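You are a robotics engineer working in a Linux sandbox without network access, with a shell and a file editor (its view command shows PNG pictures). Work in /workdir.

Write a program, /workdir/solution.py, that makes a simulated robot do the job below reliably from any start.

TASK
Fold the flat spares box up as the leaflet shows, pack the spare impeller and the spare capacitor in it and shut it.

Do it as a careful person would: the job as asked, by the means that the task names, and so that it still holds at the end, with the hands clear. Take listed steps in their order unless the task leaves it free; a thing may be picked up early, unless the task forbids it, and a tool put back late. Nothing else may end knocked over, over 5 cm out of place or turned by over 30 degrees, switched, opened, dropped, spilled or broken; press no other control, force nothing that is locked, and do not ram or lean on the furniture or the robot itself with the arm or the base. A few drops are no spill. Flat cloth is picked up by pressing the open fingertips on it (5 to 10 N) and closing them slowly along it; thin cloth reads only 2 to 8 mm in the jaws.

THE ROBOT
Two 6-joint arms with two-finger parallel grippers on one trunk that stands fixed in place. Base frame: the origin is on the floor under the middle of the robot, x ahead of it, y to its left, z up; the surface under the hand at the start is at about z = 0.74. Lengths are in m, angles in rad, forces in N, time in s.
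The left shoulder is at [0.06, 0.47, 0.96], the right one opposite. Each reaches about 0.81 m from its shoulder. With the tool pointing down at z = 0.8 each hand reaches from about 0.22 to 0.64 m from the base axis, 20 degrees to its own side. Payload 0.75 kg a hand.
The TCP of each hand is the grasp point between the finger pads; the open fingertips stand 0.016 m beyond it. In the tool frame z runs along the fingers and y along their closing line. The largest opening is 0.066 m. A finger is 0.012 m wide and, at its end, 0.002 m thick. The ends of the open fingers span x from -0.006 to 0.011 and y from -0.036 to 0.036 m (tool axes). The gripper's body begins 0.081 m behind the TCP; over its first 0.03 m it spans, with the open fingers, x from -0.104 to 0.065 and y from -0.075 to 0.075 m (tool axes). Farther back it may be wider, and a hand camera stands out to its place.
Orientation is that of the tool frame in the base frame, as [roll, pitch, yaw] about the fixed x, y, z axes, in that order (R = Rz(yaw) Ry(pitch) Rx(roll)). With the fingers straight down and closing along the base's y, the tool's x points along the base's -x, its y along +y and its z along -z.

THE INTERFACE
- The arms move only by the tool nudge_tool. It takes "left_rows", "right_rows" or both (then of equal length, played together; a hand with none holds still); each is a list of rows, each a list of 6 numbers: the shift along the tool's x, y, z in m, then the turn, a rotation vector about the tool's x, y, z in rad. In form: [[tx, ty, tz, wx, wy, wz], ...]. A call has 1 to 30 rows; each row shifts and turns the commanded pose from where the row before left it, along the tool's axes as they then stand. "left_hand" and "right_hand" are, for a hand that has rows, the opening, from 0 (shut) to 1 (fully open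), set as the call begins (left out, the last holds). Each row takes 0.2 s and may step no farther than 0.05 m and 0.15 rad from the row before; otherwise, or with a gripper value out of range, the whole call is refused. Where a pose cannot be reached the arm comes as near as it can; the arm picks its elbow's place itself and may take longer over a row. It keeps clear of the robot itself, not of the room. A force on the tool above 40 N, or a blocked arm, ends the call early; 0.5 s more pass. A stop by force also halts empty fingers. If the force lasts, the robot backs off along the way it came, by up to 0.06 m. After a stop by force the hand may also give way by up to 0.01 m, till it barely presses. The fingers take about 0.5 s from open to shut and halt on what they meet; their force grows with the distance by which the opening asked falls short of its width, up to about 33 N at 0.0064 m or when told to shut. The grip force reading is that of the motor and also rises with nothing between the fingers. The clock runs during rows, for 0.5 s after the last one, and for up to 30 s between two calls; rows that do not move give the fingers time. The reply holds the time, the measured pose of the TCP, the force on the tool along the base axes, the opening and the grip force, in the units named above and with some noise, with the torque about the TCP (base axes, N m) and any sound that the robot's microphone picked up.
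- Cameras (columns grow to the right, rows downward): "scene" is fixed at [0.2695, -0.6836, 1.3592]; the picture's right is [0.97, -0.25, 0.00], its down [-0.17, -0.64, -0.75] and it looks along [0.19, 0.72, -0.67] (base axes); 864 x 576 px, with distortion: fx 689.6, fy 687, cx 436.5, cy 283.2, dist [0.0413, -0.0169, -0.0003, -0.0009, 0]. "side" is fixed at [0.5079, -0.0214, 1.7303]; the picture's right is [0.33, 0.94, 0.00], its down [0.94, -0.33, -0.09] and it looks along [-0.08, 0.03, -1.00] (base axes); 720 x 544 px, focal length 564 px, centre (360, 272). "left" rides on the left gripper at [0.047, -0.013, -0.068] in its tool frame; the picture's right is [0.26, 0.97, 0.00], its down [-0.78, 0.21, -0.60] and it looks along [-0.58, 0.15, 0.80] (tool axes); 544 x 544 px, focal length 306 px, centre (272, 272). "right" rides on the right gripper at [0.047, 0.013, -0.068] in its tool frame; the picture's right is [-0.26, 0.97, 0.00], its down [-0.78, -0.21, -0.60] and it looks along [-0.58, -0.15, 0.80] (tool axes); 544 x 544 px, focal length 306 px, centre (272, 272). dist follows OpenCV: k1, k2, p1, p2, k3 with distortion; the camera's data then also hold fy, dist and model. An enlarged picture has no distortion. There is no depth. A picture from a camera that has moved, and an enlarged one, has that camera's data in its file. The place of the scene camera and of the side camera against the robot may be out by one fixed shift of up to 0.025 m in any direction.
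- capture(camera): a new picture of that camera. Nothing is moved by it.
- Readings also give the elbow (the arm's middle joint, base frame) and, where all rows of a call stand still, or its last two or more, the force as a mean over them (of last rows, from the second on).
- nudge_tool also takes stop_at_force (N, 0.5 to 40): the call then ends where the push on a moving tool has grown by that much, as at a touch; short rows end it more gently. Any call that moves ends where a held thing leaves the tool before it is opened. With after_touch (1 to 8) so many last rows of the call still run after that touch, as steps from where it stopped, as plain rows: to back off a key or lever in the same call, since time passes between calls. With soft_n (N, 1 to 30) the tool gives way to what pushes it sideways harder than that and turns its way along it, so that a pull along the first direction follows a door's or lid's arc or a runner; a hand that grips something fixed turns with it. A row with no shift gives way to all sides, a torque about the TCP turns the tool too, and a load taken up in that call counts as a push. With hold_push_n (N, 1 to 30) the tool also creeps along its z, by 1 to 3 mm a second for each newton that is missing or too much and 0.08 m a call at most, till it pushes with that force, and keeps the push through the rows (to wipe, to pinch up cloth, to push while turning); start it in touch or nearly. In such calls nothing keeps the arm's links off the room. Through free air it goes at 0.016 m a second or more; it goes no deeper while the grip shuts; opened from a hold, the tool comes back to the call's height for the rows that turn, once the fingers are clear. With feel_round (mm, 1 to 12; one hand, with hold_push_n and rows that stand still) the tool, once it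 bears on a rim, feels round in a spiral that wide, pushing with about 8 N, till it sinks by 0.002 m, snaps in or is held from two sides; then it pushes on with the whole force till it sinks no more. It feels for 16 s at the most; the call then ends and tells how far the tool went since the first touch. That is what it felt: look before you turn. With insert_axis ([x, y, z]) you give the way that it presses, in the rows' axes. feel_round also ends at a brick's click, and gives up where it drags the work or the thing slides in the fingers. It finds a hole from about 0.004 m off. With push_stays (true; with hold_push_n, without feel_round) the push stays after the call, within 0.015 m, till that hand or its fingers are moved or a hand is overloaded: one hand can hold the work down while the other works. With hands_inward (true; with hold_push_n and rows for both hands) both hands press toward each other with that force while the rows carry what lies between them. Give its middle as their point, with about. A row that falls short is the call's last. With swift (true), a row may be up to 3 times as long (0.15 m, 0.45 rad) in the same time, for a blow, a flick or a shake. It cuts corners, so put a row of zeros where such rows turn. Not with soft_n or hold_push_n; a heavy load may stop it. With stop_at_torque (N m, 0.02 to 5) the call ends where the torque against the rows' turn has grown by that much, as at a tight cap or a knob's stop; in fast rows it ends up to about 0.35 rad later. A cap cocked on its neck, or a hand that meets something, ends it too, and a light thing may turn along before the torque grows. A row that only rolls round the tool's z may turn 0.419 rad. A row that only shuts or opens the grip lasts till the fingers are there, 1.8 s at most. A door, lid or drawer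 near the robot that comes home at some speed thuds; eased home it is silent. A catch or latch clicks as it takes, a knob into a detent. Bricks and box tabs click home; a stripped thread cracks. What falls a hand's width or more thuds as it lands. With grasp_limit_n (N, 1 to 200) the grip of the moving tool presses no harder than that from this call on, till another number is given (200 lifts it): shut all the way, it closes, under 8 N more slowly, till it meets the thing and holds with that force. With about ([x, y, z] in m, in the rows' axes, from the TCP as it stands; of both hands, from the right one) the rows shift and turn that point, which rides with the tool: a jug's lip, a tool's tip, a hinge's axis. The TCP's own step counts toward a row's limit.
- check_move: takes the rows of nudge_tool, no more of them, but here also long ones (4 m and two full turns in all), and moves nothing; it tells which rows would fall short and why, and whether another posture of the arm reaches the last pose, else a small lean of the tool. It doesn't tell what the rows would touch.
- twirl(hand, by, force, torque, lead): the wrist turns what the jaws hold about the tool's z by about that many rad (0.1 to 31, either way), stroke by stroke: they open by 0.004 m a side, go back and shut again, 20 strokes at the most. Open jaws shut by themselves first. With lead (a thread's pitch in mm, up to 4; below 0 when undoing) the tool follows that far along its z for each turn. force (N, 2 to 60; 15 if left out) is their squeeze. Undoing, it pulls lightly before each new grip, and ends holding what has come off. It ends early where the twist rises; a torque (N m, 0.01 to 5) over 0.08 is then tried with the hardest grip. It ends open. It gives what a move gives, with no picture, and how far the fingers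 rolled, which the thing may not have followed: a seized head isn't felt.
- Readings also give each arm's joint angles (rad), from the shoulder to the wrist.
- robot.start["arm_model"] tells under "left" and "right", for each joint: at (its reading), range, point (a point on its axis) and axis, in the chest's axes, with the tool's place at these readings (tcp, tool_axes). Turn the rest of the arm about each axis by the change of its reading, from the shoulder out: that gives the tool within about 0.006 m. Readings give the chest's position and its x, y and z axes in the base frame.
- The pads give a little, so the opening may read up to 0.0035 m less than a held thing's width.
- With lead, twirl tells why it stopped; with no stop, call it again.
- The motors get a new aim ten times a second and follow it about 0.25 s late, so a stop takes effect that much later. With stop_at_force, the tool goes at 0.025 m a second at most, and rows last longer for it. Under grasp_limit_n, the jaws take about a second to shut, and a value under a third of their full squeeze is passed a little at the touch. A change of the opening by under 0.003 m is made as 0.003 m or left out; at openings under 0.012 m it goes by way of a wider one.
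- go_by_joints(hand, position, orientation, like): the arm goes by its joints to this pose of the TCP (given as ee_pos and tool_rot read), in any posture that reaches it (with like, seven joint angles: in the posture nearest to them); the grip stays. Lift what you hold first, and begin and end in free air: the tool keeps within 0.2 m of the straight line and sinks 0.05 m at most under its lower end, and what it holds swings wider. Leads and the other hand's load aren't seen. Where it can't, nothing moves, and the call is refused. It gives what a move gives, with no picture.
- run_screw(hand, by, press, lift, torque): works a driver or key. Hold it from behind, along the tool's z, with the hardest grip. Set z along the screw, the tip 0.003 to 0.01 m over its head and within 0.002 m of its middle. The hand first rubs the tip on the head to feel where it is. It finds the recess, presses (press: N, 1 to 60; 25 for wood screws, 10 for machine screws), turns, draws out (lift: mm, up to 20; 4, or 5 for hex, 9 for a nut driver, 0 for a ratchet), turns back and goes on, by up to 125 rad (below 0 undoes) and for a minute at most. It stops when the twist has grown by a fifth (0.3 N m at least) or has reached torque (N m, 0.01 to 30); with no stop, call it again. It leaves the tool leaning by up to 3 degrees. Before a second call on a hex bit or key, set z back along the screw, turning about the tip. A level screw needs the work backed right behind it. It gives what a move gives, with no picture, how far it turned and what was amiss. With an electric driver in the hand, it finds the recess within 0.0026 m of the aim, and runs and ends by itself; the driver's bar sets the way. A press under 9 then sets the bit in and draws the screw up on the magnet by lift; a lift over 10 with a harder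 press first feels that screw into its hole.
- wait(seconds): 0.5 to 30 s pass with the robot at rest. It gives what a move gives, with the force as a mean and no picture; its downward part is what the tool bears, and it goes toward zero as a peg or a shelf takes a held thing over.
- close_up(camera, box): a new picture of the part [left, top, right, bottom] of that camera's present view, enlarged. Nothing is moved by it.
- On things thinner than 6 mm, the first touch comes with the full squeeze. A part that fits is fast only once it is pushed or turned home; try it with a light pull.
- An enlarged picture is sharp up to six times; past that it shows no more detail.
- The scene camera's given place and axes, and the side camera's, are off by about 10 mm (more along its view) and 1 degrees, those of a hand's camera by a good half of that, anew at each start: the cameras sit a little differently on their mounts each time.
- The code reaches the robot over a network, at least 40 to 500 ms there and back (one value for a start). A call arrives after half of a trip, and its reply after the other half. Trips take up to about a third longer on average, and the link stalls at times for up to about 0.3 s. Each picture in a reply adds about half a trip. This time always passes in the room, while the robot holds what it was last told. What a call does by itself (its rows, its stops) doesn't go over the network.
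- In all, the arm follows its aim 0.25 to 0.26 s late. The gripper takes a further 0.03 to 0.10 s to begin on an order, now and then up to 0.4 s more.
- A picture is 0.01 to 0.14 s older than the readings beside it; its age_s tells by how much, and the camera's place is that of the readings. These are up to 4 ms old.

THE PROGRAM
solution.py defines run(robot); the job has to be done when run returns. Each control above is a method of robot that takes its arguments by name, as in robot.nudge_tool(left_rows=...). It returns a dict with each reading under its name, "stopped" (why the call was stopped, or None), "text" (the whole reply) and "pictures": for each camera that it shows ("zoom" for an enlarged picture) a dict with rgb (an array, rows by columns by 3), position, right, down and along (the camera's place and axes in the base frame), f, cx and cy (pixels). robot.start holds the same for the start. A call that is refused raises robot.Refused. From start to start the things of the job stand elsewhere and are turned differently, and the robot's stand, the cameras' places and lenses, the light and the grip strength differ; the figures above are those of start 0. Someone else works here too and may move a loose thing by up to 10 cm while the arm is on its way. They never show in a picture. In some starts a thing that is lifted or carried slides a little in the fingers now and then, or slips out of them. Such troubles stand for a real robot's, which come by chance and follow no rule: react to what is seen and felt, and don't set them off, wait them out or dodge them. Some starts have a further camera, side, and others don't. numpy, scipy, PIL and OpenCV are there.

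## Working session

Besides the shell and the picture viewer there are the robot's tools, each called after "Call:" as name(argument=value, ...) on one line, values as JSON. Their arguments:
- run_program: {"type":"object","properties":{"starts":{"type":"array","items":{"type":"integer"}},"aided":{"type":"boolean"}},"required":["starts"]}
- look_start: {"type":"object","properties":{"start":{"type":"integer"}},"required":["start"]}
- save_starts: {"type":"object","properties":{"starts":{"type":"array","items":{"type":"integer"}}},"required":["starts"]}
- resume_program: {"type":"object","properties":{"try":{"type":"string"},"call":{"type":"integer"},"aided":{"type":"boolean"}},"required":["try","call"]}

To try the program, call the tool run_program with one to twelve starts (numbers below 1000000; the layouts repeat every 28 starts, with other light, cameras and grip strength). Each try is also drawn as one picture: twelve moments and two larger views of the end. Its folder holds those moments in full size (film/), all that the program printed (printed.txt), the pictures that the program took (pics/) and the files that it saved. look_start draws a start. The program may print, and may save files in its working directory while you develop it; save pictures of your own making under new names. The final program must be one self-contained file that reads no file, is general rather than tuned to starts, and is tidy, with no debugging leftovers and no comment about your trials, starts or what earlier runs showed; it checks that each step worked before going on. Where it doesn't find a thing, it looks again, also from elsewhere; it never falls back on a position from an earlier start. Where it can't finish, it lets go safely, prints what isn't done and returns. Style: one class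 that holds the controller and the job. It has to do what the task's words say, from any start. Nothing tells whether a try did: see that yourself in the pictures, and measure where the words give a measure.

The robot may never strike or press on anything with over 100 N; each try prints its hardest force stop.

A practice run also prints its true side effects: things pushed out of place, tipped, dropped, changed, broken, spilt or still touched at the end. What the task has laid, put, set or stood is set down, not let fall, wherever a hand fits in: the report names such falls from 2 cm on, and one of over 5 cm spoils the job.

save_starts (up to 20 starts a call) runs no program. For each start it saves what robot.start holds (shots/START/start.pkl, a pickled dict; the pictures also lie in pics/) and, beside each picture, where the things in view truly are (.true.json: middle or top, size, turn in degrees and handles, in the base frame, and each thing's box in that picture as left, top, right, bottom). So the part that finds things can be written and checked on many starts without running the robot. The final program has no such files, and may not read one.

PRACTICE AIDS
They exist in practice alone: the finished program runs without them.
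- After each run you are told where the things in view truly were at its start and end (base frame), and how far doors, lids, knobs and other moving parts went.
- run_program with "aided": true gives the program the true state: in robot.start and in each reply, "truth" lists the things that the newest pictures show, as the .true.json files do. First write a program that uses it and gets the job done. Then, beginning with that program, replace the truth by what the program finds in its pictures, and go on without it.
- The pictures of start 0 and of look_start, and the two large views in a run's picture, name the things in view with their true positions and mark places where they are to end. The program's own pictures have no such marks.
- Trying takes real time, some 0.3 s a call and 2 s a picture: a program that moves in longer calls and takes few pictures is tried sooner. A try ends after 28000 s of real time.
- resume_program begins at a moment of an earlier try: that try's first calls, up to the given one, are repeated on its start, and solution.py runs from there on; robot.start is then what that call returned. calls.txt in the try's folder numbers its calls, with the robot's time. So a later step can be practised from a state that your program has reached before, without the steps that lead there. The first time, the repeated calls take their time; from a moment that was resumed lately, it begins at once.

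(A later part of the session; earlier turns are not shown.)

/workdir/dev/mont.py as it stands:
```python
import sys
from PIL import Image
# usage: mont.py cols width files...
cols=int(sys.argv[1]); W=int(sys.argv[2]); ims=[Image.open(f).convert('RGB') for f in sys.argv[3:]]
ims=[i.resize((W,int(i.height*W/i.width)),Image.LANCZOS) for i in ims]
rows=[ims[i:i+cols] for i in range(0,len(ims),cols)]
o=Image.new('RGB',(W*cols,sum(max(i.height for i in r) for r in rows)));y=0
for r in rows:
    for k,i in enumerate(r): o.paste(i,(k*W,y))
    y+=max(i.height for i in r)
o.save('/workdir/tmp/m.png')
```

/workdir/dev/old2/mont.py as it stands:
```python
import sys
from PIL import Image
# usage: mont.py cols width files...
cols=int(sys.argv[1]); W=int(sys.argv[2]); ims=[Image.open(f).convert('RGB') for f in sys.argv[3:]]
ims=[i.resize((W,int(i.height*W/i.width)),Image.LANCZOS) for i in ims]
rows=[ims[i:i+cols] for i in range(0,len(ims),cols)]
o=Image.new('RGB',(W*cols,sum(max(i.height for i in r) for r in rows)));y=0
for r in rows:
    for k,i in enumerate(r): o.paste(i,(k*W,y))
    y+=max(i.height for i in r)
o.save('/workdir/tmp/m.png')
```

Call:
run_program(starts=[0,6,9,4], aided=true)

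```text
start 0: the program ran to its end; ended at 982 s after 575 calls; force stops 0; side effects: none; picture: runs/072_start0/film.png
truly, at the start (base frame, m): flat spares box middle [0.456, -0.031, 0.741], turned 10.0 degrees; spare impeller middle [0.522, -0.322, 0.752], turned 36.0 degrees; flat spares box inside top [0.456, -0.029, 0.743], turned 10.0 degrees; spare capacitor middle [0.493, 0.332, 0.752], turned 87.0 degrees; flat spares box left lid wing middle [0.315, 0.146, 0.741], turned to 0.0 degrees (shut 90.0, open 0.0); flat spares box left back ear middle [0.321, 0.047, 0.741], turned to 0.0 degrees (shut 90.0, open 0.0); flat spares box lid middle [0.424, 0.161, 0.741], turned to 0.0 degrees (shut 90.0, open 0.0); flat spares box back wall middle [0.439, 0.068, 0.741], turned to -0.0 degrees (shut 90.0, open 0.0); flat spares box left front ear middle [0.355, -0.152, 0.741], turned to -0.0 degrees (shut 90.0, open 0.0); flat spares box left side middle [0.338, -0.051, 0.741], turned to 0.0 degrees (shut 90.0, open 0.0); flat spares box lid flap middle [0.409, 0.251, 0.741], turned to 0.0 degrees (shut 90.0, open 0.0); flat spares box front wall middle [0.473, -0.13, 0.741], turned to -0.0 degrees (shut 90.0, open 0.0); flat spares box wall top middle [0.477, -0.157, 0.741], turned to -0.0 degrees (shut 90.0, open 0.0); flat spares box inner wall middle [0.482, -0.183, 0.741], turned to 0.0 degrees (shut 90.0, open 0.0); flat spares box right lid wing middle [0.531, 0.183, 0.741], turned to 0.0 degrees (shut 90.0, open 0.0); flat spares box right back ear middle [0.558, 0.087, 0.741], turned to 0.0 degrees (shut 90.0, open 0.0)
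truly, at the end (base frame, m): flat spares box middle [0.397, -0.082, 0.741], turned 0.0 degrees; spare impeller middle [0.428, -0.085, 0.755], turned 35.0 degrees; flat spares box inside top [0.397, -0.081, 0.743], turned 0.0 degrees; spare capacitor middle [0.339, -0.084, 0.755], turned 180.0 degrees; flat spares box wall top middle [0.397, -0.156, 0.789], turned to 87.0 degrees (shut 90.0, open 0.0); flat spares box left front ear middle [0.33, -0.156, 0.765], turned to 89.6 degrees (shut 90.0, open 0.0); flat spares box front wall middle [0.397, -0.159, 0.765], turned to 89.4 degrees (shut 90.0, open 0.0); flat spares box lid flap middle [0.397, -0.148, 0.771], turned to 86.2 degrees (shut 90.0, open 0.0); flat spares box inner wall middle [0.397, -0.153, 0.766], turned to 93.5 degrees (shut 90.0, open 0.0); flat spares box right front ear middle [0.465, -0.156, 0.765], turned to 89.6 degrees (shut 90.0, open 0.0); flat spares box lid middle [0.397, -0.075, 0.789], turned to 92.0 degrees (shut 90.0, open 0.0); flat spares box left lid wing middle [0.308, -0.079, 0.772], turned to 97.0 degrees (shut 90.0, open 0.0); flat spares box left side middle [0.301, -0.082, 0.765], turned to 89.6 degrees (shut 90.0, open 0.0); flat spares box right lid wing middle [0.487, -0.079, 0.772], turned to 99.2 degrees (shut 90.0, open 0.0); flat spares box right side middle [0.494, -0.082, 0.765], turned to 89.2 degrees (shut 90.0, open 0.0); flat spares box left back ear middle [0.327, -0.009, 0.765], turned to 89.4 degrees (shut 90.0, open 0.0)
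truly, parts that move: flat spares box left lid wing turns from 90 (shut) to 0 (open) degrees: 0 at the start, 0 to 165.1 on the way, 97 at the end; flat spares box left back ear turns from 90 (shut) to 0 (open) degrees: 0 at the start, -58.2 to 159.2 on the way, 89.4 at the end; flat spares box lid turns from 90 (shut) to 0 (open) degrees: 0 at the start, -1.2 to 92 on the way, 92 at the end; flat spares box back wall turns from 90 (shut) to 0 (open) degrees: -0 at the start, -2 to 90.5 on the way, 87.3 at the end; flat spares box left front ear turns from 90 (shut) to 0 (open) degrees: -0 at the start, -58.2 to 160.2 on the way, 89.6 at the end; flat spares box left side turns from 90 (shut) to 0 (open) degrees: 0 at the start, -0.7 to 154.4 on the way, 89.6 at the end; flat spares box lid flap turns from 90 (shut) to 0 (open) degrees: 0 at the start, 0 to 110.8 on the way, 86.2 at the end; flat spares box front wall turns from 90 (shut) to 0 (open) degrees: -0 at the start, -0 to 90.8 on the way, 89.4 at the end
The box is folded, packed and shut.

start 6: the program ran to its end; ended at 1007 s after 565 calls; force stops 0; side effects: none; picture: runs/072_start6/film.png
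truly, at the start (base frame, m): flat spares box middle [0.483, -0.005, 0.741], turned -170.0 degrees; spare impeller middle [0.42, -0.425, 0.752], turned -51.0 degrees; flat spares box inside top [0.483, -0.007, 0.743], turned -170.0 degrees; spare capacitor middle [0.519, 0.259, 0.752], turned -82.0 degrees; flat spares box right front ear middle [0.348, 0.076, 0.741], turned to -0.0 degrees (shut 90.0, open 0.0); flat spares box right side middle [0.365, -0.025, 0.741], turned to 0.0 degrees (shut 90.0, open 0.0); flat spares box right back ear middle [0.381, -0.124, 0.741], turned to 0.0 degrees (shut 90.0, open 0.0); flat spares box front wall middle [0.466, 0.094, 0.741], turned to -0.0 degrees (shut 90.0, open 0.0); flat spares box wall top middle [0.462, 0.12, 0.741], turned to -0.0 degrees (shut 90.0, open 0.0); flat spares box inner wall middle [0.458, 0.146, 0.741], turned to 0.0 degrees (shut 90.0, open 0.0); flat spares box right lid wing middle [0.407, -0.219, 0.741], turned to 0.0 degrees (shut 90.0, open 0.0); flat spares box back wall middle [0.5, -0.104, 0.741], turned to -0.0 degrees (shut 90.0, open 0.0); flat spares box lid middle [0.515, -0.198, 0.741], turned to 0.0 degrees (shut 90.0, open 0.0); flat spares box left front ear middle [0.585, 0.115, 0.741], turned to -0.0 degrees (shut 90.0, open 0.0); flat spares box left side middle [0.602, 0.014, 0.741], turned to 0.0 degrees (shut 90.0, open 0.0)
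truly, at the end (base frame, m): flat spares box middle [0.394, 0.089, 0.741], turned -179.0 degrees; spare impeller middle [0.371, 0.091, 0.755], turned -48.0 degrees; flat spares box inside top [0.394, 0.088, 0.743], turned -179.0 degrees; spare capacitor middle [0.453, 0.094, 0.755], turned -179.0 degrees; flat spares box wall top middle [0.392, 0.163, 0.789], turned to 86.5 degrees (shut 90.0, open 0.0); flat spares box right front ear middle [0.325, 0.162, 0.765], turned to 89.6 degrees (shut 90.0, open 0.0); flat spares box lid flap middle [0.392, 0.154, 0.778], turned to 89.5 degrees (shut 90.0, open 0.0); flat spares box front wall middle [0.392, 0.166, 0.765], turned to 89.4 degrees (shut 90.0, open 0.0); flat spares box inner wall middle [0.392, 0.159, 0.766], turned to 92.7 degrees (shut 90.0, open 0.0); flat spares box lid middle [0.394, 0.082, 0.793], turned to 89.2 degrees (shut 90.0, open 0.0); flat spares box right lid wing middle [0.303, 0.084, 0.775], turned to 95.6 degrees (shut 90.0, open 0.0); flat spares box right side middle [0.297, 0.088, 0.765], turned to 89.6 degrees (shut 90.0, open 0.0); flat spares box left lid wing middle [0.482, 0.088, 0.776], turned to 100.5 degrees (shut 90.0, open 0.0); flat spares box left side middle [0.49, 0.091, 0.765], turned to 89.2 degrees (shut 90.0, open 0.0); flat spares box right back ear middle [0.325, 0.015, 0.765], turned to 89.8 degrees (shut 90.0, open 0.0); flat spares box back wall middle [0.395, 0.012, 0.765], turned to 87.1 degrees (shut 90.0, open 0.0)
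truly, parts that move: flat spares box right front ear turns from 90 (shut) to 0 (open) degrees: -0 at the start, -51.3 to 159.7 on the way, 89.6 at the end; flat spares box right side turns from 90 (shut) to 0 (open) degrees: 0 at the start, -0.9 to 152.5 on the way, 89.6 at the end; flat spares box right back ear turns from 90 (shut) to 0 (open) degrees: 0 at the start, -51.2 to 160 on the way, 89.8 at the end; flat spares box front wall turns from 90 (shut) to 0 (open) degrees: -0 at the start, -0 to 90.6 on the way, 89.4 at the end; flat spares box wall top turns from 90 (shut) to 0 (open) degrees: -0 at the start, -0 to 98.5 on the way, 86.5 at the end; flat spares box inner wall turns from 90 (shut) to 0 (open) degrees: 0 at the start, 0 to 109.8 on the way, 92.7 at the end; flat spares box right lid wing turns from 90 (shut) to 0 (open) degrees: 0 at the start, 0 to 162 on the way, 95.6 at the end; flat spares box back wall turns from 90 (shut) to 0 (open) degrees: -0 at the start, -1 to 90.5 on the way, 87.1 at the end
The box is folded, packed and shut.

start 9: the program ran to its end; ended at 1065 s after 577 calls; force stops 0; side effects: none; picture: runs/072_start9/film.png
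truly, at the start (base frame, m): flat spares box middle [0.43, 0.058, 0.741], turned -11.0 degrees; spare impeller middle [0.461, -0.271, 0.752], turned 53.0 degrees; flat spares box inside top [0.431, 0.059, 0.743], turned -11.0 degrees; spare capacitor middle [0.647, 0.339, 0.752], turned 23.0 degrees; flat spares box inner wall middle [0.4, -0.093, 0.741], turned to 0.0 degrees (shut 90.0, open 0.0); flat spares box wall top middle [0.405, -0.067, 0.741], turned to -0.0 degrees (shut 90.0, open 0.0); flat spares box left front ear middle [0.293, -0.019, 0.741], turned to -0.0 degrees (shut 90.0, open 0.0); flat spares box front wall middle [0.411, -0.041, 0.741], turned to -0.0 degrees (shut 90.0, open 0.0); flat spares box right front ear middle [0.528, -0.066, 0.741], turned to -0.0 degrees (shut 90.0, open 0.0); flat spares box left side middle [0.313, 0.081, 0.741], turned to 0.0 degrees (shut 90.0, open 0.0); flat spares box right side middle [0.548, 0.034, 0.741], turned to 0.0 degrees (shut 90.0, open 0.0); flat spares box left back ear middle [0.333, 0.179, 0.741], turned to 0.0 degrees (shut 90.0, open 0.0); flat spares box back wall middle [0.45, 0.156, 0.741], turned to -0.0 degrees (shut 90.0, open 0.0)
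truly, at the end (base frame, m): flat spares box middle [0.391, -0.085, 0.741], turned 0.0 degrees; spare impeller middle [0.414, -0.09, 0.755], turned -126.0 degrees; flat spares box inside top [0.391, -0.083, 0.743], turned 0.0 degrees; spare capacitor middle [0.333, -0.087, 0.755], turned -180.0 degrees; flat spares box wall top middle [0.391, -0.158, 0.789], turned to 86.5 degrees (shut 90.0, open 0.0); flat spares box left front ear middle [0.324, -0.158, 0.765], turned to 89.6 degrees (shut 90.0, open 0.0); flat spares box lid flap middle [0.391, -0.15, 0.777], turned to 89.0 degrees (shut 90.0, open 0.0); flat spares box front wall middle [0.391, -0.162, 0.765], turned to 89.4 degrees (shut 90.0, open 0.0); flat spares box inner wall middle [0.391, -0.154, 0.766], turned to 92.7 degrees (shut 90.0, open 0.0); flat spares box right front ear middle [0.459, -0.158, 0.765], turned to 89.6 degrees (shut 90.0, open 0.0); flat spares box lid middle [0.391, -0.077, 0.792], turned to 90.0 degrees (shut 90.0, open 0.0); flat spares box left lid wing middle [0.302, -0.081, 0.775], turned to 97.4 degrees (shut 90.0, open 0.0); flat spares box left side middle [0.295, -0.085, 0.765], turned to 89.7 degrees (shut 90.0, open 0.0); flat spares box right lid wing middle [0.48, -0.081, 0.775], turned to 100.3 degrees (shut 90.0, open 0.0); flat spares box right side middle [0.488, -0.085, 0.765], turned to 89.2 degrees (shut 90.0, open 0.0); flat spares box left back ear middle [0.321, -0.011, 0.765], turned to 89.4 degrees (shut 90.0, open 0.0)
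truly, parts that move: flat spares box inner wall turns from 90 (shut) to 0 (open) degrees: 0 at the start, 0 to 111.2 on the way, 92.7 at the end; flat spares box wall top turns from 90 (shut) to 0 (open) degrees: -0 at the start, -0 to 98.8 on the way, 86.5 at the end; flat spares box left front ear turns from 90 (shut) to 0 (open) degrees: -0 at the start, -52 to 159.2 on the way, 89.6 at the end; flat spares box front wall turns from 90 (shut) to 0 (open) degrees: -0 at the start, -0.1 to 90.8 on the way, 89.4 at the end; flat spares box right front ear turns from 90 (shut) to 0 (open) degrees: -0 at the start, -69.9 to 159.1 on the way, 89.6 at the end; flat spares box left side turns from 90 (shut) to 0 (open) degrees: 0 at the start, -1 to 152.6 on the way, 89.7 at the end; flat spares box right side turns from 90 (shut) to 0 (open) degrees: 0 at the start, -1.4 to 158.1 on the way, 89.2 at the end; flat spares box left back ear turns from 90 (shut) to 0 (open) degrees: 0 at the start, -51.9 to 159.6 on the way, 89.4 at the end
The box is folded, packed and shut.

start 4: the program ran to its end; ended at 1152 s after 660 calls; force stops 0; side effects: none; picture: runs/072_start4/film.png
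truly, at the start (base frame, m): flat spares box middle [0.402, 0.002, 0.741], turned 33.0 degrees; spare impeller middle [0.652, -0.211, 0.752], turned -87.0 degrees; flat spares box inside top [0.401, 0.003, 0.743], turned 33.0 degrees; spare capacitor middle [0.52, 0.293, 0.752], turned 132.0 degrees; flat spares box right lid wing middle [0.385, 0.228, 0.741], turned to 0.0 degrees (shut 90.0, open 0.0); flat spares box lid middle [0.295, 0.165, 0.741], turned to -0.0 degrees (shut 90.0, open 0.0); flat spares box right back ear middle [0.448, 0.151, 0.741], turned to 0.0 degrees (shut 90.0, open 0.0); flat spares box lid flap middle [0.245, 0.241, 0.741], turned to 0.0 degrees (shut 90.0, open 0.0); flat spares box back wall middle [0.347, 0.086, 0.741], turned to -0.0 degrees (shut 90.0, open 0.0); flat spares box left lid wing middle [0.202, 0.107, 0.741], turned to 0.0 degrees (shut 90.0, open 0.0); flat spares box right side middle [0.503, 0.068, 0.741], turned to 0.0 degrees (shut 90.0, open 0.0); flat spares box left back ear middle [0.247, 0.019, 0.741], turned to 0.0 degrees (shut 90.0, open 0.0); flat spares box left side middle [0.302, -0.064, 0.741], turned to 0.0 degrees (shut 90.0, open 0.0); flat spares box right front ear middle [0.559, -0.018, 0.741], turned to -0.0 degrees (shut 90.0, open 0.0); flat spares box front wall middle [0.458, -0.082, 0.741], turned to -0.0 degrees (shut 90.0, open 0.0); flat spares box wall top middle [0.472, -0.104, 0.741], turned to -0.0 degrees (shut 90.0, open 0.0)
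truly, at the end (base frame, m): flat spares box middle [0.387, -0.094, 0.741], turned -1.0 degrees; spare impeller middle [0.419, -0.094, 0.755], turned -93.0 degrees; flat spares box inside top [0.387, -0.092, 0.743], turned -1.0 degrees; flat spares box wall top middle [0.386, -0.167, 0.789], turned to 90.2 degrees (shut 90.0, open 0.0); flat spares box left front ear middle [0.318, -0.167, 0.765], turned to 89.6 degrees (shut 90.0, open 0.0); flat spares box front wall middle [0.386, -0.171, 0.765], turned to 89.4 degrees (shut 90.0, open 0.0); flat spares box inner wall middle [0.386, -0.164, 0.765], turned to 90.3 degrees (shut 90.0, open 0.0); flat spares box lid flap middle [0.386, -0.16, 0.769], turned to 85.3 degrees (shut 90.0, open 0.0); flat spares box right front ear middle [0.453, -0.168, 0.765], turned to 89.6 degrees (shut 90.0, open 0.0); flat spares box lid middle [0.387, -0.087, 0.788], turned to 92.8 degrees (shut 90.0, open 0.0); flat spares box left lid wing middle [0.296, -0.089, 0.77], turned to 93.8 degrees (shut 90.0, open 0.0); flat spares box left side middle [0.29, -0.093, 0.765], turned to 89.2 degrees (shut 90.0, open 0.0); flat spares box right lid wing middle [0.476, -0.091, 0.771], turned to 100.3 degrees (shut 90.0, open 0.0); flat spares box right side middle [0.484, -0.095, 0.765], turned to 89.5 degrees (shut 90.0, open 0.0); flat spares box left back ear middle [0.317, -0.02, 0.765], turned to 89.4 degrees (shut 90.0, open 0.0); flat spares box back wall middle [0.388, -0.016, 0.765], turned to 87.4 degrees (shut 90.0, open 0.0)
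truly, parts that move: flat spares box right lid wing turns from 90 (shut) to 0 (open) degrees: 0 at the start, 0 to 172 on the way, 100.3 at the end; flat spares box lid turns from 90 (shut) to 0 (open) degrees: -0 at the start, -1.2 to 92.9 on the way, 92.8 at the end; flat spares box right back ear turns from 90 (shut) to 0 (open) degrees: 0 at the start, -74.4 to 156.5 on the way, 89.4 at the end; flat spares box lid flap turns from 90 (shut) to 0 (open) degrees: 0 at the start, 0 to 110.5 on the way, 85.3 at the end; flat spares box back wall turns from 90 (shut) to 0 (open) degrees: -0 at the start, -1.2 to 90.5 on the way, 87.4 at the end; flat spares box left lid wing turns from 90 (shut) to 0 (open) degrees: 0 at the start, 0 to 161.7 on the way, 93.8 at the end; flat spares box right side turns from 90 (shut) to 0 (open) degrees: 0 at the start, -1 to 159.5 on the way, 89.5 at the end; flat spares box left back ear turns from 90 (shut) to 0 (open) degrees: 0 at the start, -22.3 to 160.1 on the way, 89.4 at the end
The box is folded, packed and shut.
```

```bash
cd /workdir; for d in $(ls -d runs/* | tail -4); do echo == $d; cat $d/printed.txt | tail -3; grep "DONE\|STOP\|FAIL\|GIVE" $d/log.txt | cut -c1-150; done
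```

```text
== runs/072_start0
The box is folded, packed and shut.
DONE find_blank 102 cpu 8
DONE make_room 173 cpu 2
  see fold_sides:14 201 FAIL 39/100 43/57 102/242 134/255 moved 0,0 err -4,-2 1.6 side+=22(94) side-=23(92) ear-=0(-32) rear-=0(-32) ear+=0(-37) rear+
DONE fold_sides 332 cpu 7
DONE fold_front_ears 385 cpu 1
  see raise_front:26 259 FAIL 8/8 73/107 134/235 240/308 moved 0,0 err -7,-2 1.7 front=0(49) top=0(1) inner=0(1) |  @402,-24,741 3 0 rel 7,1
DONE fold_front_wall 482 cpu 2
DONE fold_back_ears 547 cpu 1
DONE fold_wings_and_flap 714 cpu 6
DONE raise_back_wall 750 cpu 1
STOP stopped in row 5 (left hand): the force on the tool changed by as much as was asked; the commanded pose now lies on the row's line, as far along 
DONE pack_spares 898 cpu 3
STOP stopped in row 6 (right hand): the held thing left the tool; the commanded pose is now the measured one
DONE shut_lid 975 cpu 2
== runs/072_start4
The box is folded, packed and shut.
DONE find_blank 105 cpu 8
DONE make_room 179 cpu 2
  see place_blank:19 87 FAIL 51/142 46/161 124/253 176/277 moved 0,0 err -13,5 11.0  |  @408,-15,742 11 0 rel 13,-5
  see place_blank:19 91 FAIL 72/138 58/165 190/271 247/276 moved 0,0 err -13,5 11.0  | 
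  see place_blank:19 110 FAIL 94/172 62/128 171/246 247/288 moved 0,0 err -10,4 4.0  |  @405,-14,742 4 0 rel 10,-4
  see fold_sides:14 205 FAIL 54/117 46/98 143/239 138/264 moved 0,0 err -8,3 -3.7 side+=91(14) side-=91(86) ear-=-33(-9) rear-=-33(-9) ear+=-33(0) rea
  see fold_sides:14 205 FAIL 82/95 44/94 86/212 143/268 moved 0,0 err -8,3 -3.7 side+=22(14) side-=24(86) ear-=0(-9) rear-=0(-9) ear+=0(0) rear+=0(1) 
  see fold_sides:14 209 FAIL 60/111 74/97 169/256 192/304 moved 0,0 err -8,3 -3.7 side+=91(14) side-=91(86) ear-=-33(-9) rear-=-33(-9) ear+=-33(0) rea
  see fold_sides:14 209 FAIL 81/98 44/97 101/233 143/261 moved 0,0 err -8,3 -3.7 side+=22(14) side-=24(86) ear-=0(-9) rear-=0(-9) ear+=0(0) rear+=0(1)
  see fold_sides:14 215 FAIL 131/172 91/148 105/253 166/272 moved 0,0 err -8,3 -3.7 side+=22(14) side-=24(86) ear-=0(-9) rear-=0(-9) ear+=0(0) rear+=0
  see fold_sides:14 235 FAIL 60/106 75/92 149/223 195/311 moved 0,0 err -1,0 -1.0 side+=91(13) side-=85(86) ear-=-8(-9) rear-=-9(-9) ear+=-33(0) rear+
  see fold_sides:14 235 FAIL 65/108 75/92 148/219 197/306 moved 0,0 err -1,0 -1.0 side+=55(13) side-=85(86) ear-=-8(-9) rear-=-9(-9) ear+=-11(0) rear+
  see fold_sides:14 239 FAIL 54/106 79/97 186/255 204/305 moved 0,0 err -1,0 -1.0 side+=91(13) side-=85(86) ear-=-8(-9) rear-=-9(-9) ear+=-33(0) rear+
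  see fold_sides:14 239 FAIL 56/106 77/96 181/251 204/303 moved 0,0 err -1,0 -1.0 side+=55(13) side-=85(86) ear-=-8(-9) rear-=-9(-9) ear+=-11(0) rear+
  see fold_sides:14 273 FAIL 44/104 72/103 123/200 192/279 moved 0,0 err 5,-2 3.1 side+=56(95) side-=85(86) ear-=-9(-9) rear-=-8(-9) ear+=-5(-42) rear
DONE fold_sides 458 cpu 24
DONE fold_front_ears 514 cpu 2
  see raise_front:26 332 FAIL 0/0 89/173 164/241 227/311 moved 0,0 err 1,0 1.0 ear-=97(91) front=0(49) top=0(1) inner=0(1) |  @400,-20,741 1 0 rel -1,
DONE fold_front_wall 610 cpu 3
DONE fold_back_ears 674 cpu 1
DONE fold_wings_and_flap 836 cpu 6
DONE raise_back_wall 872 cpu 1
STOP stopped in row 8 (right hand): the force on the tool changed by as much as was asked; the commanded pose now lies on the row's line, as far along
DONE pack_spares 1069 cpu 3
  see tuck_lid_in:22 657 FAIL 25/34 49/50 201/267 66/213 moved 0,0 err 3,11 -0.7 ear-=97(90) ear+=94(90) top=82(90) back=53(87) lid=48(93) flap=45(85)
DONE shut_lid 1144 cpu 2
== runs/072_start6
The box is folded, packed and shut.
DONE find_blank 104 cpu 7
DONE make_room 182 cpu 2
  see fold_sides:14 181 FAIL 61/107 91/123 218/285 176/273 moved 0,0 err -3,-2 -0.3 side+=91(94) side-=91(90) ear-=-33(-26) rear-=-33(-26) ear+=-33(-3
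  see fold_sides:14 181 FAIL 41/72 38/97 111/253 103/249 moved 0,0 err -3,-2 -0.3 side+=21(94) side-=23(90) ear-=0(-26) rear-=0(-26) ear+=0(-38) rear+
  see fold_sides:14 185 FAIL 58/86 36/98 144/269 146/253 moved 0,0 err -3,-2 -0.3 side+=21(94) side-=23(90) ear-=0(-26) rear-=0(-26) ear+=0(-38) rear+
DONE fold_sides 333 cpu 10
DONE fold_front_ears 393 cpu 2
  see raise_front:26 242 FAIL 61/111 0/0 218/293 201/294 moved 0,0 err -5,1 -0.6 front=0(49) top=0(1) inner=0(1) |  @403,27,741 177 0 rel 5,1
DONE fold_front_wall 496 cpu 3
DONE fold_back_ears 562 cpu 1
DONE fold_wings_and_flap 736 cpu 6
DONE raise_back_wall 774 cpu 1
STOP stopped in row 6 (right hand): the force on the tool changed by as much as was asked; the commanded pose now lies on the row's line, as far along
STOP stopped in row 6 (left hand): the force on the tool changed by as much as was asked; the commanded pose now lies on the row's line, as far along 
DONE pack_spares 919 cpu 3
STOP stopped in row 1 (left hand): the held thing left the tool; the commanded pose is now the measured one
  see tuck_lid_in:22 562 FAIL 35/35 12/27 58/168 102/185 moved 0,0 err -1,-8 0.7 rear+=94(89) back=53(87) lid=48(89) flap=45(90) |  @394,89,741 -179 0
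DONE shut_lid 999 cpu 2
== runs/072_start9
The box is folded, packed and shut.
DONE find_blank 107 cpu 8
DONE make_room 248 cpu 4
STOP stopped in row 3 (left hand): the held thing left the tool; the commanded pose is now the measured one
  see fold_sides:14 196 FAIL 40/88 45/71 180/264 94/250 moved 0,0 err 3,-4 0.4 side+=20(94) side-=23(91) ear-=0(-28) rear-=0(-28) ear+=0(-39) rear+=0(
DONE fold_sides 398 cpu 6
DONE fold_front_ears 452 cpu 2
  see raise_front:26 254 FAIL 3/3 64/122 194/287 224/299 moved 0,0 err 0,-7 2.2 ear-=97(91) front=0(50) top=0(1) inner=0(1) |  @395,-20,741 3 0 rel 0,
DONE fold_front_wall 548 cpu 3
DONE fold_back_ears 613 cpu 1
DONE fold_wings_and_flap 779 cpu 7
DONE raise_back_wall 814 cpu 1
DONE pack_spares 982 cpu 3
  see tuck_lid_in:22 574 FAIL 20/20 32/32 121/212 124/169 moved 0,0 err 3,4 0.6 ear-=97(90) back=53(87) lid=48(90) flap=45(89) |  @391,-85,741 0 0 rel
DONE shut_lid 1058 cpu 2
```

```bash
cd /workdir; python dev/mont.py 4 400 runs/072_start{0,6,9,4}/end.png; for n in 0 6 9 4; do echo == $n; grep -A30 "DONE pack_spares" runs/072_start$n/log.txt | grep "tuck\|STOP\|press" | tail -13| cut -c1-140; done
```

```text
== 0
tuck_lid_in:6 l 0,21,79 e0,-1,2 F-5,9,5 g65.7/0 | lid=63
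tuck_lid_in:8 r 0,-80,118 e0,0,0 F-7,-4,3 g25.8/0 | 
tuck_lid_in:9 r 1,-71,89 e1,0,0 F-6,-8,4 g26.2/1 | lid=68 flap=66 @398,-79,741 0 0 rel 3,1
tuck_lid_in:10 l 1,80,42 e1,3,0 F-6,11,4 g65.7/0 | flap=69 @398,-78,741 0 0 rel 3,2
tuck_lid_in:12 r 0,-60,54 e0,-1,-1 F1,-3,5 g27.0/4 | lid=79 flap=111 @397,-79,741 0 0 rel 2,1
STOP stopped in row 6 (right hand): the held thing left the tool; the commanded pose is now the measured one
tuck_lid_in:14 r 0,-38,72 e0,0,0 F0,-1,4 g26.2/0 | lid=83 back=86 flap=92 @397,-82,741 0 0 rel 2,-2
tuck_lid_in:15 r -2,-45,52 e-2,2,2 F2,4,19 g25.8/0 | lid=92 flap=86
tuck_lid_in:18 r 2,-46,66 e2,1,1 F1,2,-6 g25.8/0 | 
tuck_lid_in:19 l -1,259,127 e-1,-1,-3 F9,-5,-5 g65.7/0 | 
tuck_lid_in:20 r -1,-159,170 e-1,1,0 F8,5,-1 g25.8/0 | 
  see tuck_lid_in:22 572 ok 53/53 59/59 158/171 136/137 moved -1,-2 err -3,0 -0.0 side-=94(90) ear-=94(90) ear+=94(90) rear+=94(89) back=87(
  see tuck_lid_in:22 572 ok 46/65 56/56 119/147 97/150 moved -1,-2 err -3,0 -0.0 side-=94(90) ear-=94(90) ear+=94(90) rear+=94(89) back=49(8
== 6
tuck_lid_in:8 l 1,-81,118 e1,-1,0 F-6,-4,1 g26.1/0 | 
tuck_lid_in:9 l 1,-72,90 e1,-1,1 F-7,-7,4 g26.1/1 | lid=67 flap=64 @395,83,741 -179 0 rel 2,-2
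tuck_lid_in:10 r 2,80,41 e2,3,-1 F-7,11,4 g66.0/0 | flap=75 @396,84,741 -179 0 rel 3,-3
tuck_lid_in:12 l -1,-61,53 e-1,-2,-2 F-3,-5,4 g27.0/3 | lid=79 flap=117 @393,86,741 -179 0 rel 0,-5
tuck_lid_in:14 l 2,-40,73 e2,-2,1 F-7,-9,3 g26.7/3 | flap=95 @394,88,741 -179 0 rel 1,-7
STOP stopped in row 1 (left hand): the held thing left the tool; the commanded pose is now the measured one
tuck_lid_in:15 l 2,-41,72 e0,0,-1 F-1,0,4 g26.1/1 | back=88
press:6 l 2,-41,72 e0,0,-1 F-2,-2,2 g26.1/0 | lid=81 flap=94
press:6 l 0,-43,69 e-2,-2,-4 F2,3,6 g25.8/0 | rear-=90 lid=84 flap=92 @394,89,741 -179 0 rel 1,-8
press:6 l -2,-45,60 e-4,-5,-13 F2,1,4 g25.8/0 | lid=88 flap=90
tuck_lid_in:18 l 3,-40,88 e1,0,0 F0,-1,-6 g25.8/0 | 
tuck_lid_in:19 r -2,260,127 e-2,0,-3 F9,-4,-3 g66.0/0 | 
tuck_lid_in:20 l -1,-160,168 e-1,0,-2 F8,6,-1 g25.8/0 | 
== 9
tuck_lid_in:5 r -2,-101,69 e-2,1,-1 F6,5,-6 g66.1/0 | 
tuck_lid_in:6 l 0,22,80 e0,0,4 F-8,8,6 g65.9/0 | lid=62
tuck_lid_in:8 r -3,-79,121 e-3,1,3 F-8,-5,2 g25.9/0 | 
tuck_lid_in:9 r -1,-70,91 e-1,1,2 F-7,-9,3 g26.3/1 | lid=66 flap=70 @392,-77,741 0 0 rel -2,4
tuck_lid_in:10 l 1,79,42 e1,2,0 F-9,13,3 g65.9/0 | flap=76 @393,-78,741 0 0 rel -1,3
tuck_lid_in:12 r -2,-57,59 e-2,2,4 F3,0,4 g24.8/3 | lid=76 flap=130 @390,-81,741 0 0 rel -4,0
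tuck_lid_in:14 r 1,-37,79 e1,1,6 F-7,-11,5 g29.0/11 | back=88 flap=105 @392,-82,741 0 0 rel -2,-1
tuck_lid_in:15 r -1,-47,50 e-1,0,0 F3,6,15 g25.6/0 | lid=90 flap=90 @391,-84,741 0 0 rel -3,-3
tuck_lid_in:18 r -1,-48,66 e-1,-1,1 F-2,0,-5 g25.6/0 |  @391,-85,741 0 0 rel -3,-4
tuck_lid_in:19 l -1,259,131 e-1,-1,1 F9,-4,-4 g65.9/0 | 
tuck_lid_in:20 r -1,-161,172 e-1,-1,2 F10,7,-1 g25.6/0 | rear-=89
  see tuck_lid_in:22 574 ok 20/20 32/32 203/205 157/158 moved 1,-7 err 3,-3 0.7 ear-=97(90) back=87(87) lid=90(90) |  @391,-85,741 0 0 rel -
  see tuck_lid_in:22 574 FAIL 20/20 32/32 121/212 124/169 moved 0,0 err 3,4 0.6 ear-=97(90) back=53(87) lid=48(90) flap=45(89) |  @391,-85,7
== 4
tuck_lid_in:5 r -1,-102,69 e-1,0,-1 F7,5,-5 g66.0/0 | 
tuck_lid_in:6 l -1,20,77 e-1,-2,0 F-5,9,6 g65.7/0 | lid=67
tuck_lid_in:8 r 1,-82,117 e1,-2,-1 F-8,-4,2 g26.1/0 | 
tuck_lid_in:9 r 2,-73,89 e2,-2,0 F-7,-7,3 g26.1/0 | lid=69 flap=54 @389,-85,741 0 0 rel -1,-2
tuck_lid_in:10 l 0,79,41 e0,2,-1 F-6,12,3 g65.7/0 | flap=61 @390,-86,741 0 0 rel 0,-3
tuck_lid_in:12 r 0,-61,54 e0,-2,-1 F3,-2,5 g26.4/1 | lid=84 flap=110 back=87 @388,-88,741 -1 0 rel -2,-5
tuck_lid_in:14 r -1,-40,72 e-1,-1,0 F-7,-8,1 g27.1/0 | flap=92 @387,-92,741 -1 0 rel -3,-9
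tuck_lid_in:15 r -3,-47,50 e-3,0,0 F2,6,17 g27.1/0 | lid=93 flap=85 top=90 inner=91 @387,-93,741 -1 0 rel -3,-10
tuck_lid_in:18 r 0,-48,66 e0,-1,1 F-2,-3,-6 g27.1/0 |  @387,-94,741 -1 0 rel -3,-11
tuck_lid_in:19 l -3,260,129 e-3,0,-1 F8,-4,-4 g65.7/0 | 
tuck_lid_in:20 r -1,-160,169 e-1,0,-1 F6,5,-2 g27.1/0 | 
  see tuck_lid_in:22 657 ok 43/43 70/70 209/214 112/156 moved -1,-8 err 3,3 -0.8 side+=94(90) ear-=97(90) ear+=94(90) top=81(90) back=88(87)
  see tuck_lid_in:22 657 FAIL 25/34 49/50 201/267 66/213 moved 0,0 err 3,11 -0.7 ear-=97(90) ear+=94(90) top=82(90) back=53(87) lid=48(93) f
```

View /workdir/tmp/m.png

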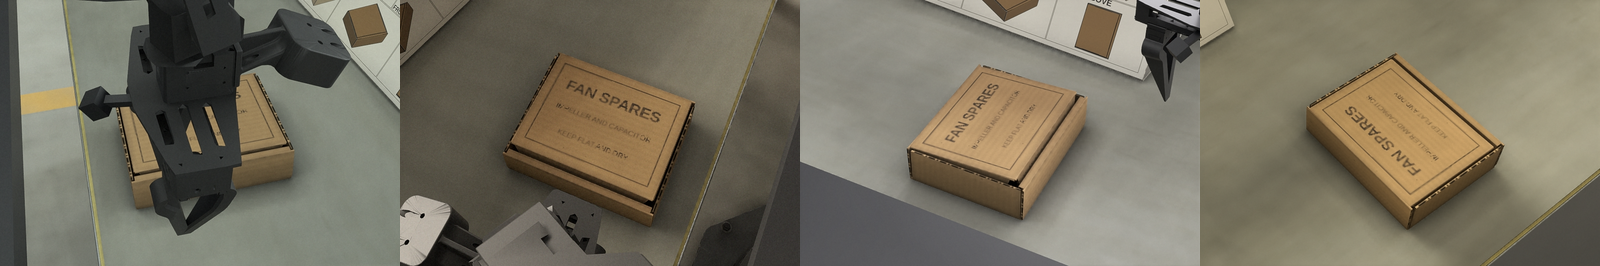

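```bash
cd /workdir; sed -n '/DONE make_room/,/DONE fold_sides/p' runs/072_start4/log.txt | grep -v "^grip_ear\|FAIL" | cut -c1-165
```

```text
DONE make_room 179 cpu 2
MARK make_room 74
  see approach:4 79 ok 152/179 114/153 197/278 177/266 moved 0,-1 err 2,2 -0.9  |  @402,2,741 33 0 rel -3,-1
place_blank:11 l 0,200,15 e0,0,1 F0,-3,3 g0.0/26 | 
place_blank:11 r -2,-101,11 e-2,-1,-3 F4,1,3 g0.0/26 | 
place_blank:12 l -1,204,3 e-1,4,0 F1,7,21 g0.0/26 | 
place_blank:12 r -3,-102,2 e-3,-2,0 F-11,-2,15 g0.0/26 | 
place_blank:14 l 96,159,3 e0,0,0 F-7,11,14 g0.0/25 |  @408,-15,742 11 0 rel -8,-18
place_blank:14 r -72,-94,3 e0,-4,0 F13,-1,2 g0.0/26 | 
place_blank:16 l 97,159,72 e2,0,0 F-1,2,-6 g0.0/26 | 
place_blank:16 r -71,-91,74 e0,-1,1 F-3,-1,-6 g0.0/26 | 
place_blank:19 l 1,201,129 e1,1,-1 F-1,1,-6 g0.0/26 | 
place_blank:19 r 2,-101,131 e2,-1,1 F0,-1,-6 g0.0/26 | 
  see place_blank:19 97 ok 174/175 151/156 160/232 225/273 moved 15,-1 err 2,4 -0.5  |  @408,-15,742 11 0 rel -3,-3
  see approach:4 102 ok 149/168 127/144 183/260 235/289 moved -1,-1 err 2,3 -0.4  |  @408,-15,742 11 0 rel -2,-3
place_blank:11 l 1,201,12 e1,1,-1 F1,0,3 g0.0/23 | 
place_blank:11 r 0,-104,12 e0,-4,-1 F4,1,4 g0.0/24 | 
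place_blank:12 l 0,203,3 e0,3,0 F0,4,14 g0.0/22 |  @408,-14,742 11 0 rel -2,-2
place_blank:12 r -1,-105,3 e-1,-5,0 F-6,-5,16 g0.0/25 | 
place_blank:14 l 27,201,3 e1,1,0 F-11,7,11 g0.0/23 |  @405,-14,742 4 0 rel -5,-1
place_blank:14 r -32,-96,3 e2,-3,0 F14,4,2 g0.0/24 | 
place_blank:16 l 27,203,73 e1,2,0 F-1,2,-6 g0.0/23 | 
place_blank:16 r -34,-95,74 e0,-1,1 F-3,-1,-6 g0.0/25 | 
  see place_blank:19 114 ok 95/162 65/139 177/254 247/279 moved 12,-1 err 2,3 -0.2  |  @405,-14,742 4 0 rel -2,-2
  see approach:4 119 ok 153/166 131/147 171/245 243/289 moved 0,0 err 2,3 -0.2  | 
place_blank:11 l 0,201,13 e0,1,-1 F3,-2,4 g0.0/26 | 
place_blank:11 r 1,-103,12 e1,-3,-2 F2,2,3 g0.0/26 | 
place_blank:12 l -1,203,2 e-1,3,0 F-4,4,17 g0.0/25 | 
place_blank:12 r 1,-104,3 e1,-4,0 F-2,-2,17 g0.0/26 | 
place_blank:14 l 3,203,3 e0,1,0 F-10,4,13 g0.0/25 |  @403,-14,742 2 0 rel -4,-2
place_blank:14 r -16,-101,3 e3,-3,0 F13,4,2 g0.0/26 | 
place_blank:16 l 5,203,73 e3,1,0 F-1,2,-6 g0.0/26 |  @403,-13,742 2 0 rel -4,-1
place_blank:16 r -19,-99,73 e0,-2,0 F-1,-1,-6 g0.0/26 | 
  see place_blank:19 127 ok 99/179 70/101 172/242 245/292 moved 10,-1 err 2,2 -0.2  |  @403,-13,742 2 0 rel -2,-2
  see approach:4 132 ok 153/165 131/143 171/242 243/291 moved 0,1 err 2,3 -0.2  |  @403,-13,742 2 0 rel -2,-3
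place_blank:11 l 1,201,13 e1,1,-1 F3,-1,2 g0.0/23 | 
place_blank:11 r 1,-104,12 e1,-4,-2 F4,2,2 g0.0/25 | 
place_blank:12 l -1,202,3 e-1,2,0 F-2,3,17 g0.0/23 |  @403,-13,741 2 0 rel -2,-3
place_blank:12 r 1,-105,3 e1,-5,0 F-6,-6,18 g0.0/25 | 
place_blank:14 l -1,202,3 e0,1,0 F7,-3,6 g0.0/23 |  @401,-13,741 1 0 rel -4,-3
place_blank:14 r -11,-103,3 e2,-4,0 F12,4,1 g0.0/26 | 
place_blank:16 l 0,200,72 e1,0,-1 F-1,2,-6 g0.0/22 |  @400,-13,742 1 0 rel -5,-3
place_blank:16 r -13,-101,73 e0,-1,1 F-2,-2,-5 g0.0/26 | 
  see place_blank:19 140 ok 98/178 69/98 177/243 248/292 moved 7,-1 err 2,2 -0.7  |  @400,-13,742 1 0 rel -2,-2
  see approach:4 145 ok 92/122 71/102 215/232 246/274 moved 0,1 err 2,3 -0.6  |  @400,-13,742 1 0 rel -2,-3
start_side:7 l 95,101,6 e1,1,-1 F3,-3,3 g40.3/33 | rear+=2 side+=50 @401,-15,742 4 1 rel -2,-5
carry:3 l 108,96,6 e-1,-1,-1 F-7,7,5 g40.3/33 |  @410,-16,742 1 0 rel 7,-7
start_side:12 l 88,100,75 e-1,0,-2 F8,-9,-5 g52.1/0 | side+=23 @408,-16,742 2 0 rel -7,-6
  see start_side:14 157 ok 80/85 68/107 201/208 231/278 moved -5,-2 err 2,4 -0.1 side+=22(23) |  @408,-16,742 2 0 rel -3,-3
  see approach:4 162 ok 108/114 68/107 189/256 230/284 moved 0,-1 err 2,3 -0.0  | 
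start_side:7 l -94,100,6 e0,0,-2 F-10,9,4 g40.3/33 | side-=51 @411,-17,742 1 1 rel 0,-4
carry:3 l -114,87,8 e3,0,0 F10,-9,-5 g40.3/33 |  @390,-32,743 0 1 rel -21,-18
start_side:12 l -88,101,78 e1,1,0 F10,-10,-4 g52.1/0 | side-=23 @390,-32,742 0 0 rel 5,-2
  see start_side:14 174 ok 102/105 65/102 158/212 247/282 moved 7,1 err 2,3 -0.7 side-=24(23) |  @390,-32,742 0 0 rel -2,-3
  see approach:4 180 ok 259/259 83/105 208/272 254/288 moved -1,1 err 2,4 -0.7  |  @390,-32,742 0 0 rel -2,-4
hold_down:4 r -1,-54,11 e-1,-4,-1 F-5,-5,3 g66.0/0 | 
hold_down:5 r 1,-52,4 e1,-2,1 F-10,-10,14 g66.0/0 |  @392,-30,741 0 0 rel 0,-2
press:6 r 1,-52,4 e1,-2,1 F-5,-8,18 g66.0/1 |  @392,-29,741 0 0 rel 0,-1
overfold:12 l -148,55,88 e1,0,3 F-5,8,1 g66.0/0 | 
overfold:13 l -150,54,7 e-2,-1,1 F1,-3,3 g66.0/0 | 
overfold:14 l -63,50,23 e-5,-5,5 F-11,9,8 g66.0/0 | side-=135 @399,-32,741 -3 0 rel 7,-4
overfold:19 l -62,50,22 e-4,-5,4 F-3,2,12 g66.0/0 | rear-=-6 side-=138 ear-=-6
overfold:19 l -64,51,19 e-5,-4,1 F-2,-2,16 g66.0/0 | rear-=-13 side-=141 ear-=-13
overfold:19 l -64,51,17 e-6,-4,-1 F-2,-3,19 g66.0/0 | rear-=-17 side-=142 ear-=-17
overfold:19 l -65,51,17 e-6,-4,-1 F-4,1,21 g66.0/0 | rear-=-19 ear-=-19
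overfold:19 l -65,52,17 e-6,-3,-1 F-1,-4,24 g66.0/0 | rear-=-21 ear-=-21
overfold:19 l -64,52,17 e-6,-3,-1 F-2,-3,25 g66.0/0 | side-=144
overfold:19 l -64,52,16 e-6,-3,-2 F-1,-2,26 g66.0/0 |  @399,-31,741 -3 0 rel 7,-3
overfold:21 l -98,57,80 e-1,2,0 F5,-7,-3 g66.0/0 | rear-=-9 side-=86 ear-=-9 @400,-31,741 -3 0 rel 8,-3
overfold:12 l 150,56,83 e1,1,-2 F-17,14,0 g66.0/0 | 
overfold:13 l 151,56,8 e2,1,2 F5,-4,4 g66.0/0 | side+=7
overfold:14 l 57,55,16 e-2,0,-2 F2,-1,3 g66.0/0 | side+=14
overfold:21 l 96,56,81 e0,1,1 F-2,2,-5 g66.0/0 | 
rise:3 r 2,-52,83 e2,-2,0 F-2,-2,-5 g66.0/0 |  @400,-31,742 -3 0 rel 8,-3
fold_sides:14 l 97,56,132 e0,1,2 F-2,2,-5 g66.0/0 | 
fold_sides:14 r 0,-50,130 e0,0,0 F-1,-1,-5 g66.0/0 | 
  see fold_sides:14 215 ok 160/165 132/149 179/277 229/314 moved 10,1 err 2,3 -0.0 side+=53(14) side-=86(86) ear-=-8(-9) rear-=-8(-9) ear+=-9(0) rear+=2(1) |  @400,-
  see approach:4 221 ok 226/260 75/97 184/257 217/311 moved -1,0 err 1,4 -0.0 side+=55(14) ear+=-11(0) |  @400,-31,742 -3 0 rel -1,-4
hold_down:4 r -1,-54,8 e-1,-4,-4 F-6,-8,4 g66.0/0 | 
hold_down:5 r 1,-51,3 e1,-1,0 F-9,-9,14 g66.0/1 |  @401,-29,741 -4 0 rel 0,-2
press:6 r 2,-51,3 e2,-1,0 F-7,-8,17 g66.0/1 |  @402,-28,741 -4 0 rel 1,-1
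overfold:12 l 147,56,84 e-1,1,-1 F-11,8,0 g66.0/0 | 
overfold:13 l 146,55,8 e-3,0,2 F6,-4,4 g66.0/0 | side+=6
overfold:14 l 58,55,17 e-1,0,-1 F5,-4,2 g66.0/0 | side+=13
overfold:19 l 57,56,16 e-2,1,-2 F0,0,3 g66.0/0 | 
overfold:21 l 97,57,80 e0,2,0 F-3,1,-6 g66.0/0 |  @403,-27,741 -4 0 rel 2,0
rise:3 r 1,-52,84 e1,-2,1 F-2,-2,-5 g66.0/0 |  @402,-27,741 -4 0 rel 1,0
fold_sides:14 l 96,58,131 e0,3,1 F0,1,-5 g66.0/0 | 
fold_sides:14 r 2,-53,130 e2,-3,0 F-1,-2,-5 g66.0/0 | 
  see fold_sides:14 245 ok 164/167 138/147 174/275 238/330 moved 4,3 err 3,3 -0.9 side+=55(13) side-=86(86) ear-=-8(-9) rear-=-8(-9) ear+=-5(0) rear+=1(1) |  @402,-2
  see fold_sides:14 245 ok 163/166 135/147 174/273 236/329 moved 4,3 err 3,3 -0.9 side+=55(13) side-=86(86) ear-=-8(-9) rear-=-8(-9) ear+=-7(0) rear+=3(1) | 
  see approach:4 251 ok 222/256 76/99 183/253 220/312 moved -1,0 err 2,3 -0.9 side+=56(13) ear+=-5(0) |  @402,-27,741 -4 0 rel -2,-3
hold_down:4 r 1,-54,12 e1,-4,0 F0,-1,2 g66.0/0 | 
hold_down:5 r 1,-52,4 e1,-2,1 F-9,-10,12 g66.0/0 |  @404,-26,741 -4 0 rel 0,-2
press:6 r 1,-52,4 e1,-2,1 F-10,-10,19 g66.0/0 | 
overfold:12 l 148,55,83 e-1,0,-2 F-6,5,1 g66.0/0 |  @404,-25,741 -4 0 rel 0,-1
   TEXT ['left hand out of reach, approached as far as the arm can: row 5 (row 5: joint 2 at its end (1 is at the shoulder); short by 0.011 m and 0.0 rad)']
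overfold:13 l 145,59,6 e-2,4,-7 F-11,10,3 g66.0/0 | side+=7 @403,-24,741 -3 0 rel -1,0
overfold:14 l 66,57,29 e7,2,11 F6,-2,7 g66.0/0 | rear+=-1 side+=135 @399,-21,741 0 0 rel -5,3
overfold:19 l 64,57,27 e6,2,9 F6,-2,10 g66.0/0 | rear+=-8 side+=138 ear+=-8
overfold:19 l 62,57,24 e3,2,6 F5,-3,14 g66.0/0 | rear+=-20 side+=144 ear+=-20
overfold:19 l 60,57,22 e2,2,4 F6,-3,18 g66.0/0 | rear+=-33 side+=148 ear+=-33
overfold:19 l 57,56,16 e-1,1,-2 F7,-7,18 g66.0/0 | rear+=-71 side+=159 ear+=-71
overfold:19 l 57,56,16 e-1,1,-2 F0,1,24 g66.0/0 | 
overfold:19 l 57,56,16 e-2,1,-2 F4,-1,27 g66.0/0 | rear+=-73
overfold:19 l 57,56,16 e-1,1,-2 F5,-4,23 g65.7/0 | ear+=-74
overfold:21 l 95,57,81 e-2,2,1 F-3,2,-5 g66.0/0 | rear+=-42 side+=95 ear+=-42
rise:3 r 0,-51,84 e-2,0,1 F-1,-1,-5 g66.0/0 |  @399,-22,741 0 0 rel -5,2
  see fold_sides:14 273 ok 90/112 88/106 188/243 257/325 moved -2,5 err 3,3 -0.3 side+=96(95) side-=85(86) ear-=-9(-9) rear-=-9(-9) ear+=-42(-42) rear+=-41(-42) |  @
DONE fold_sides 458 cpu 24
```

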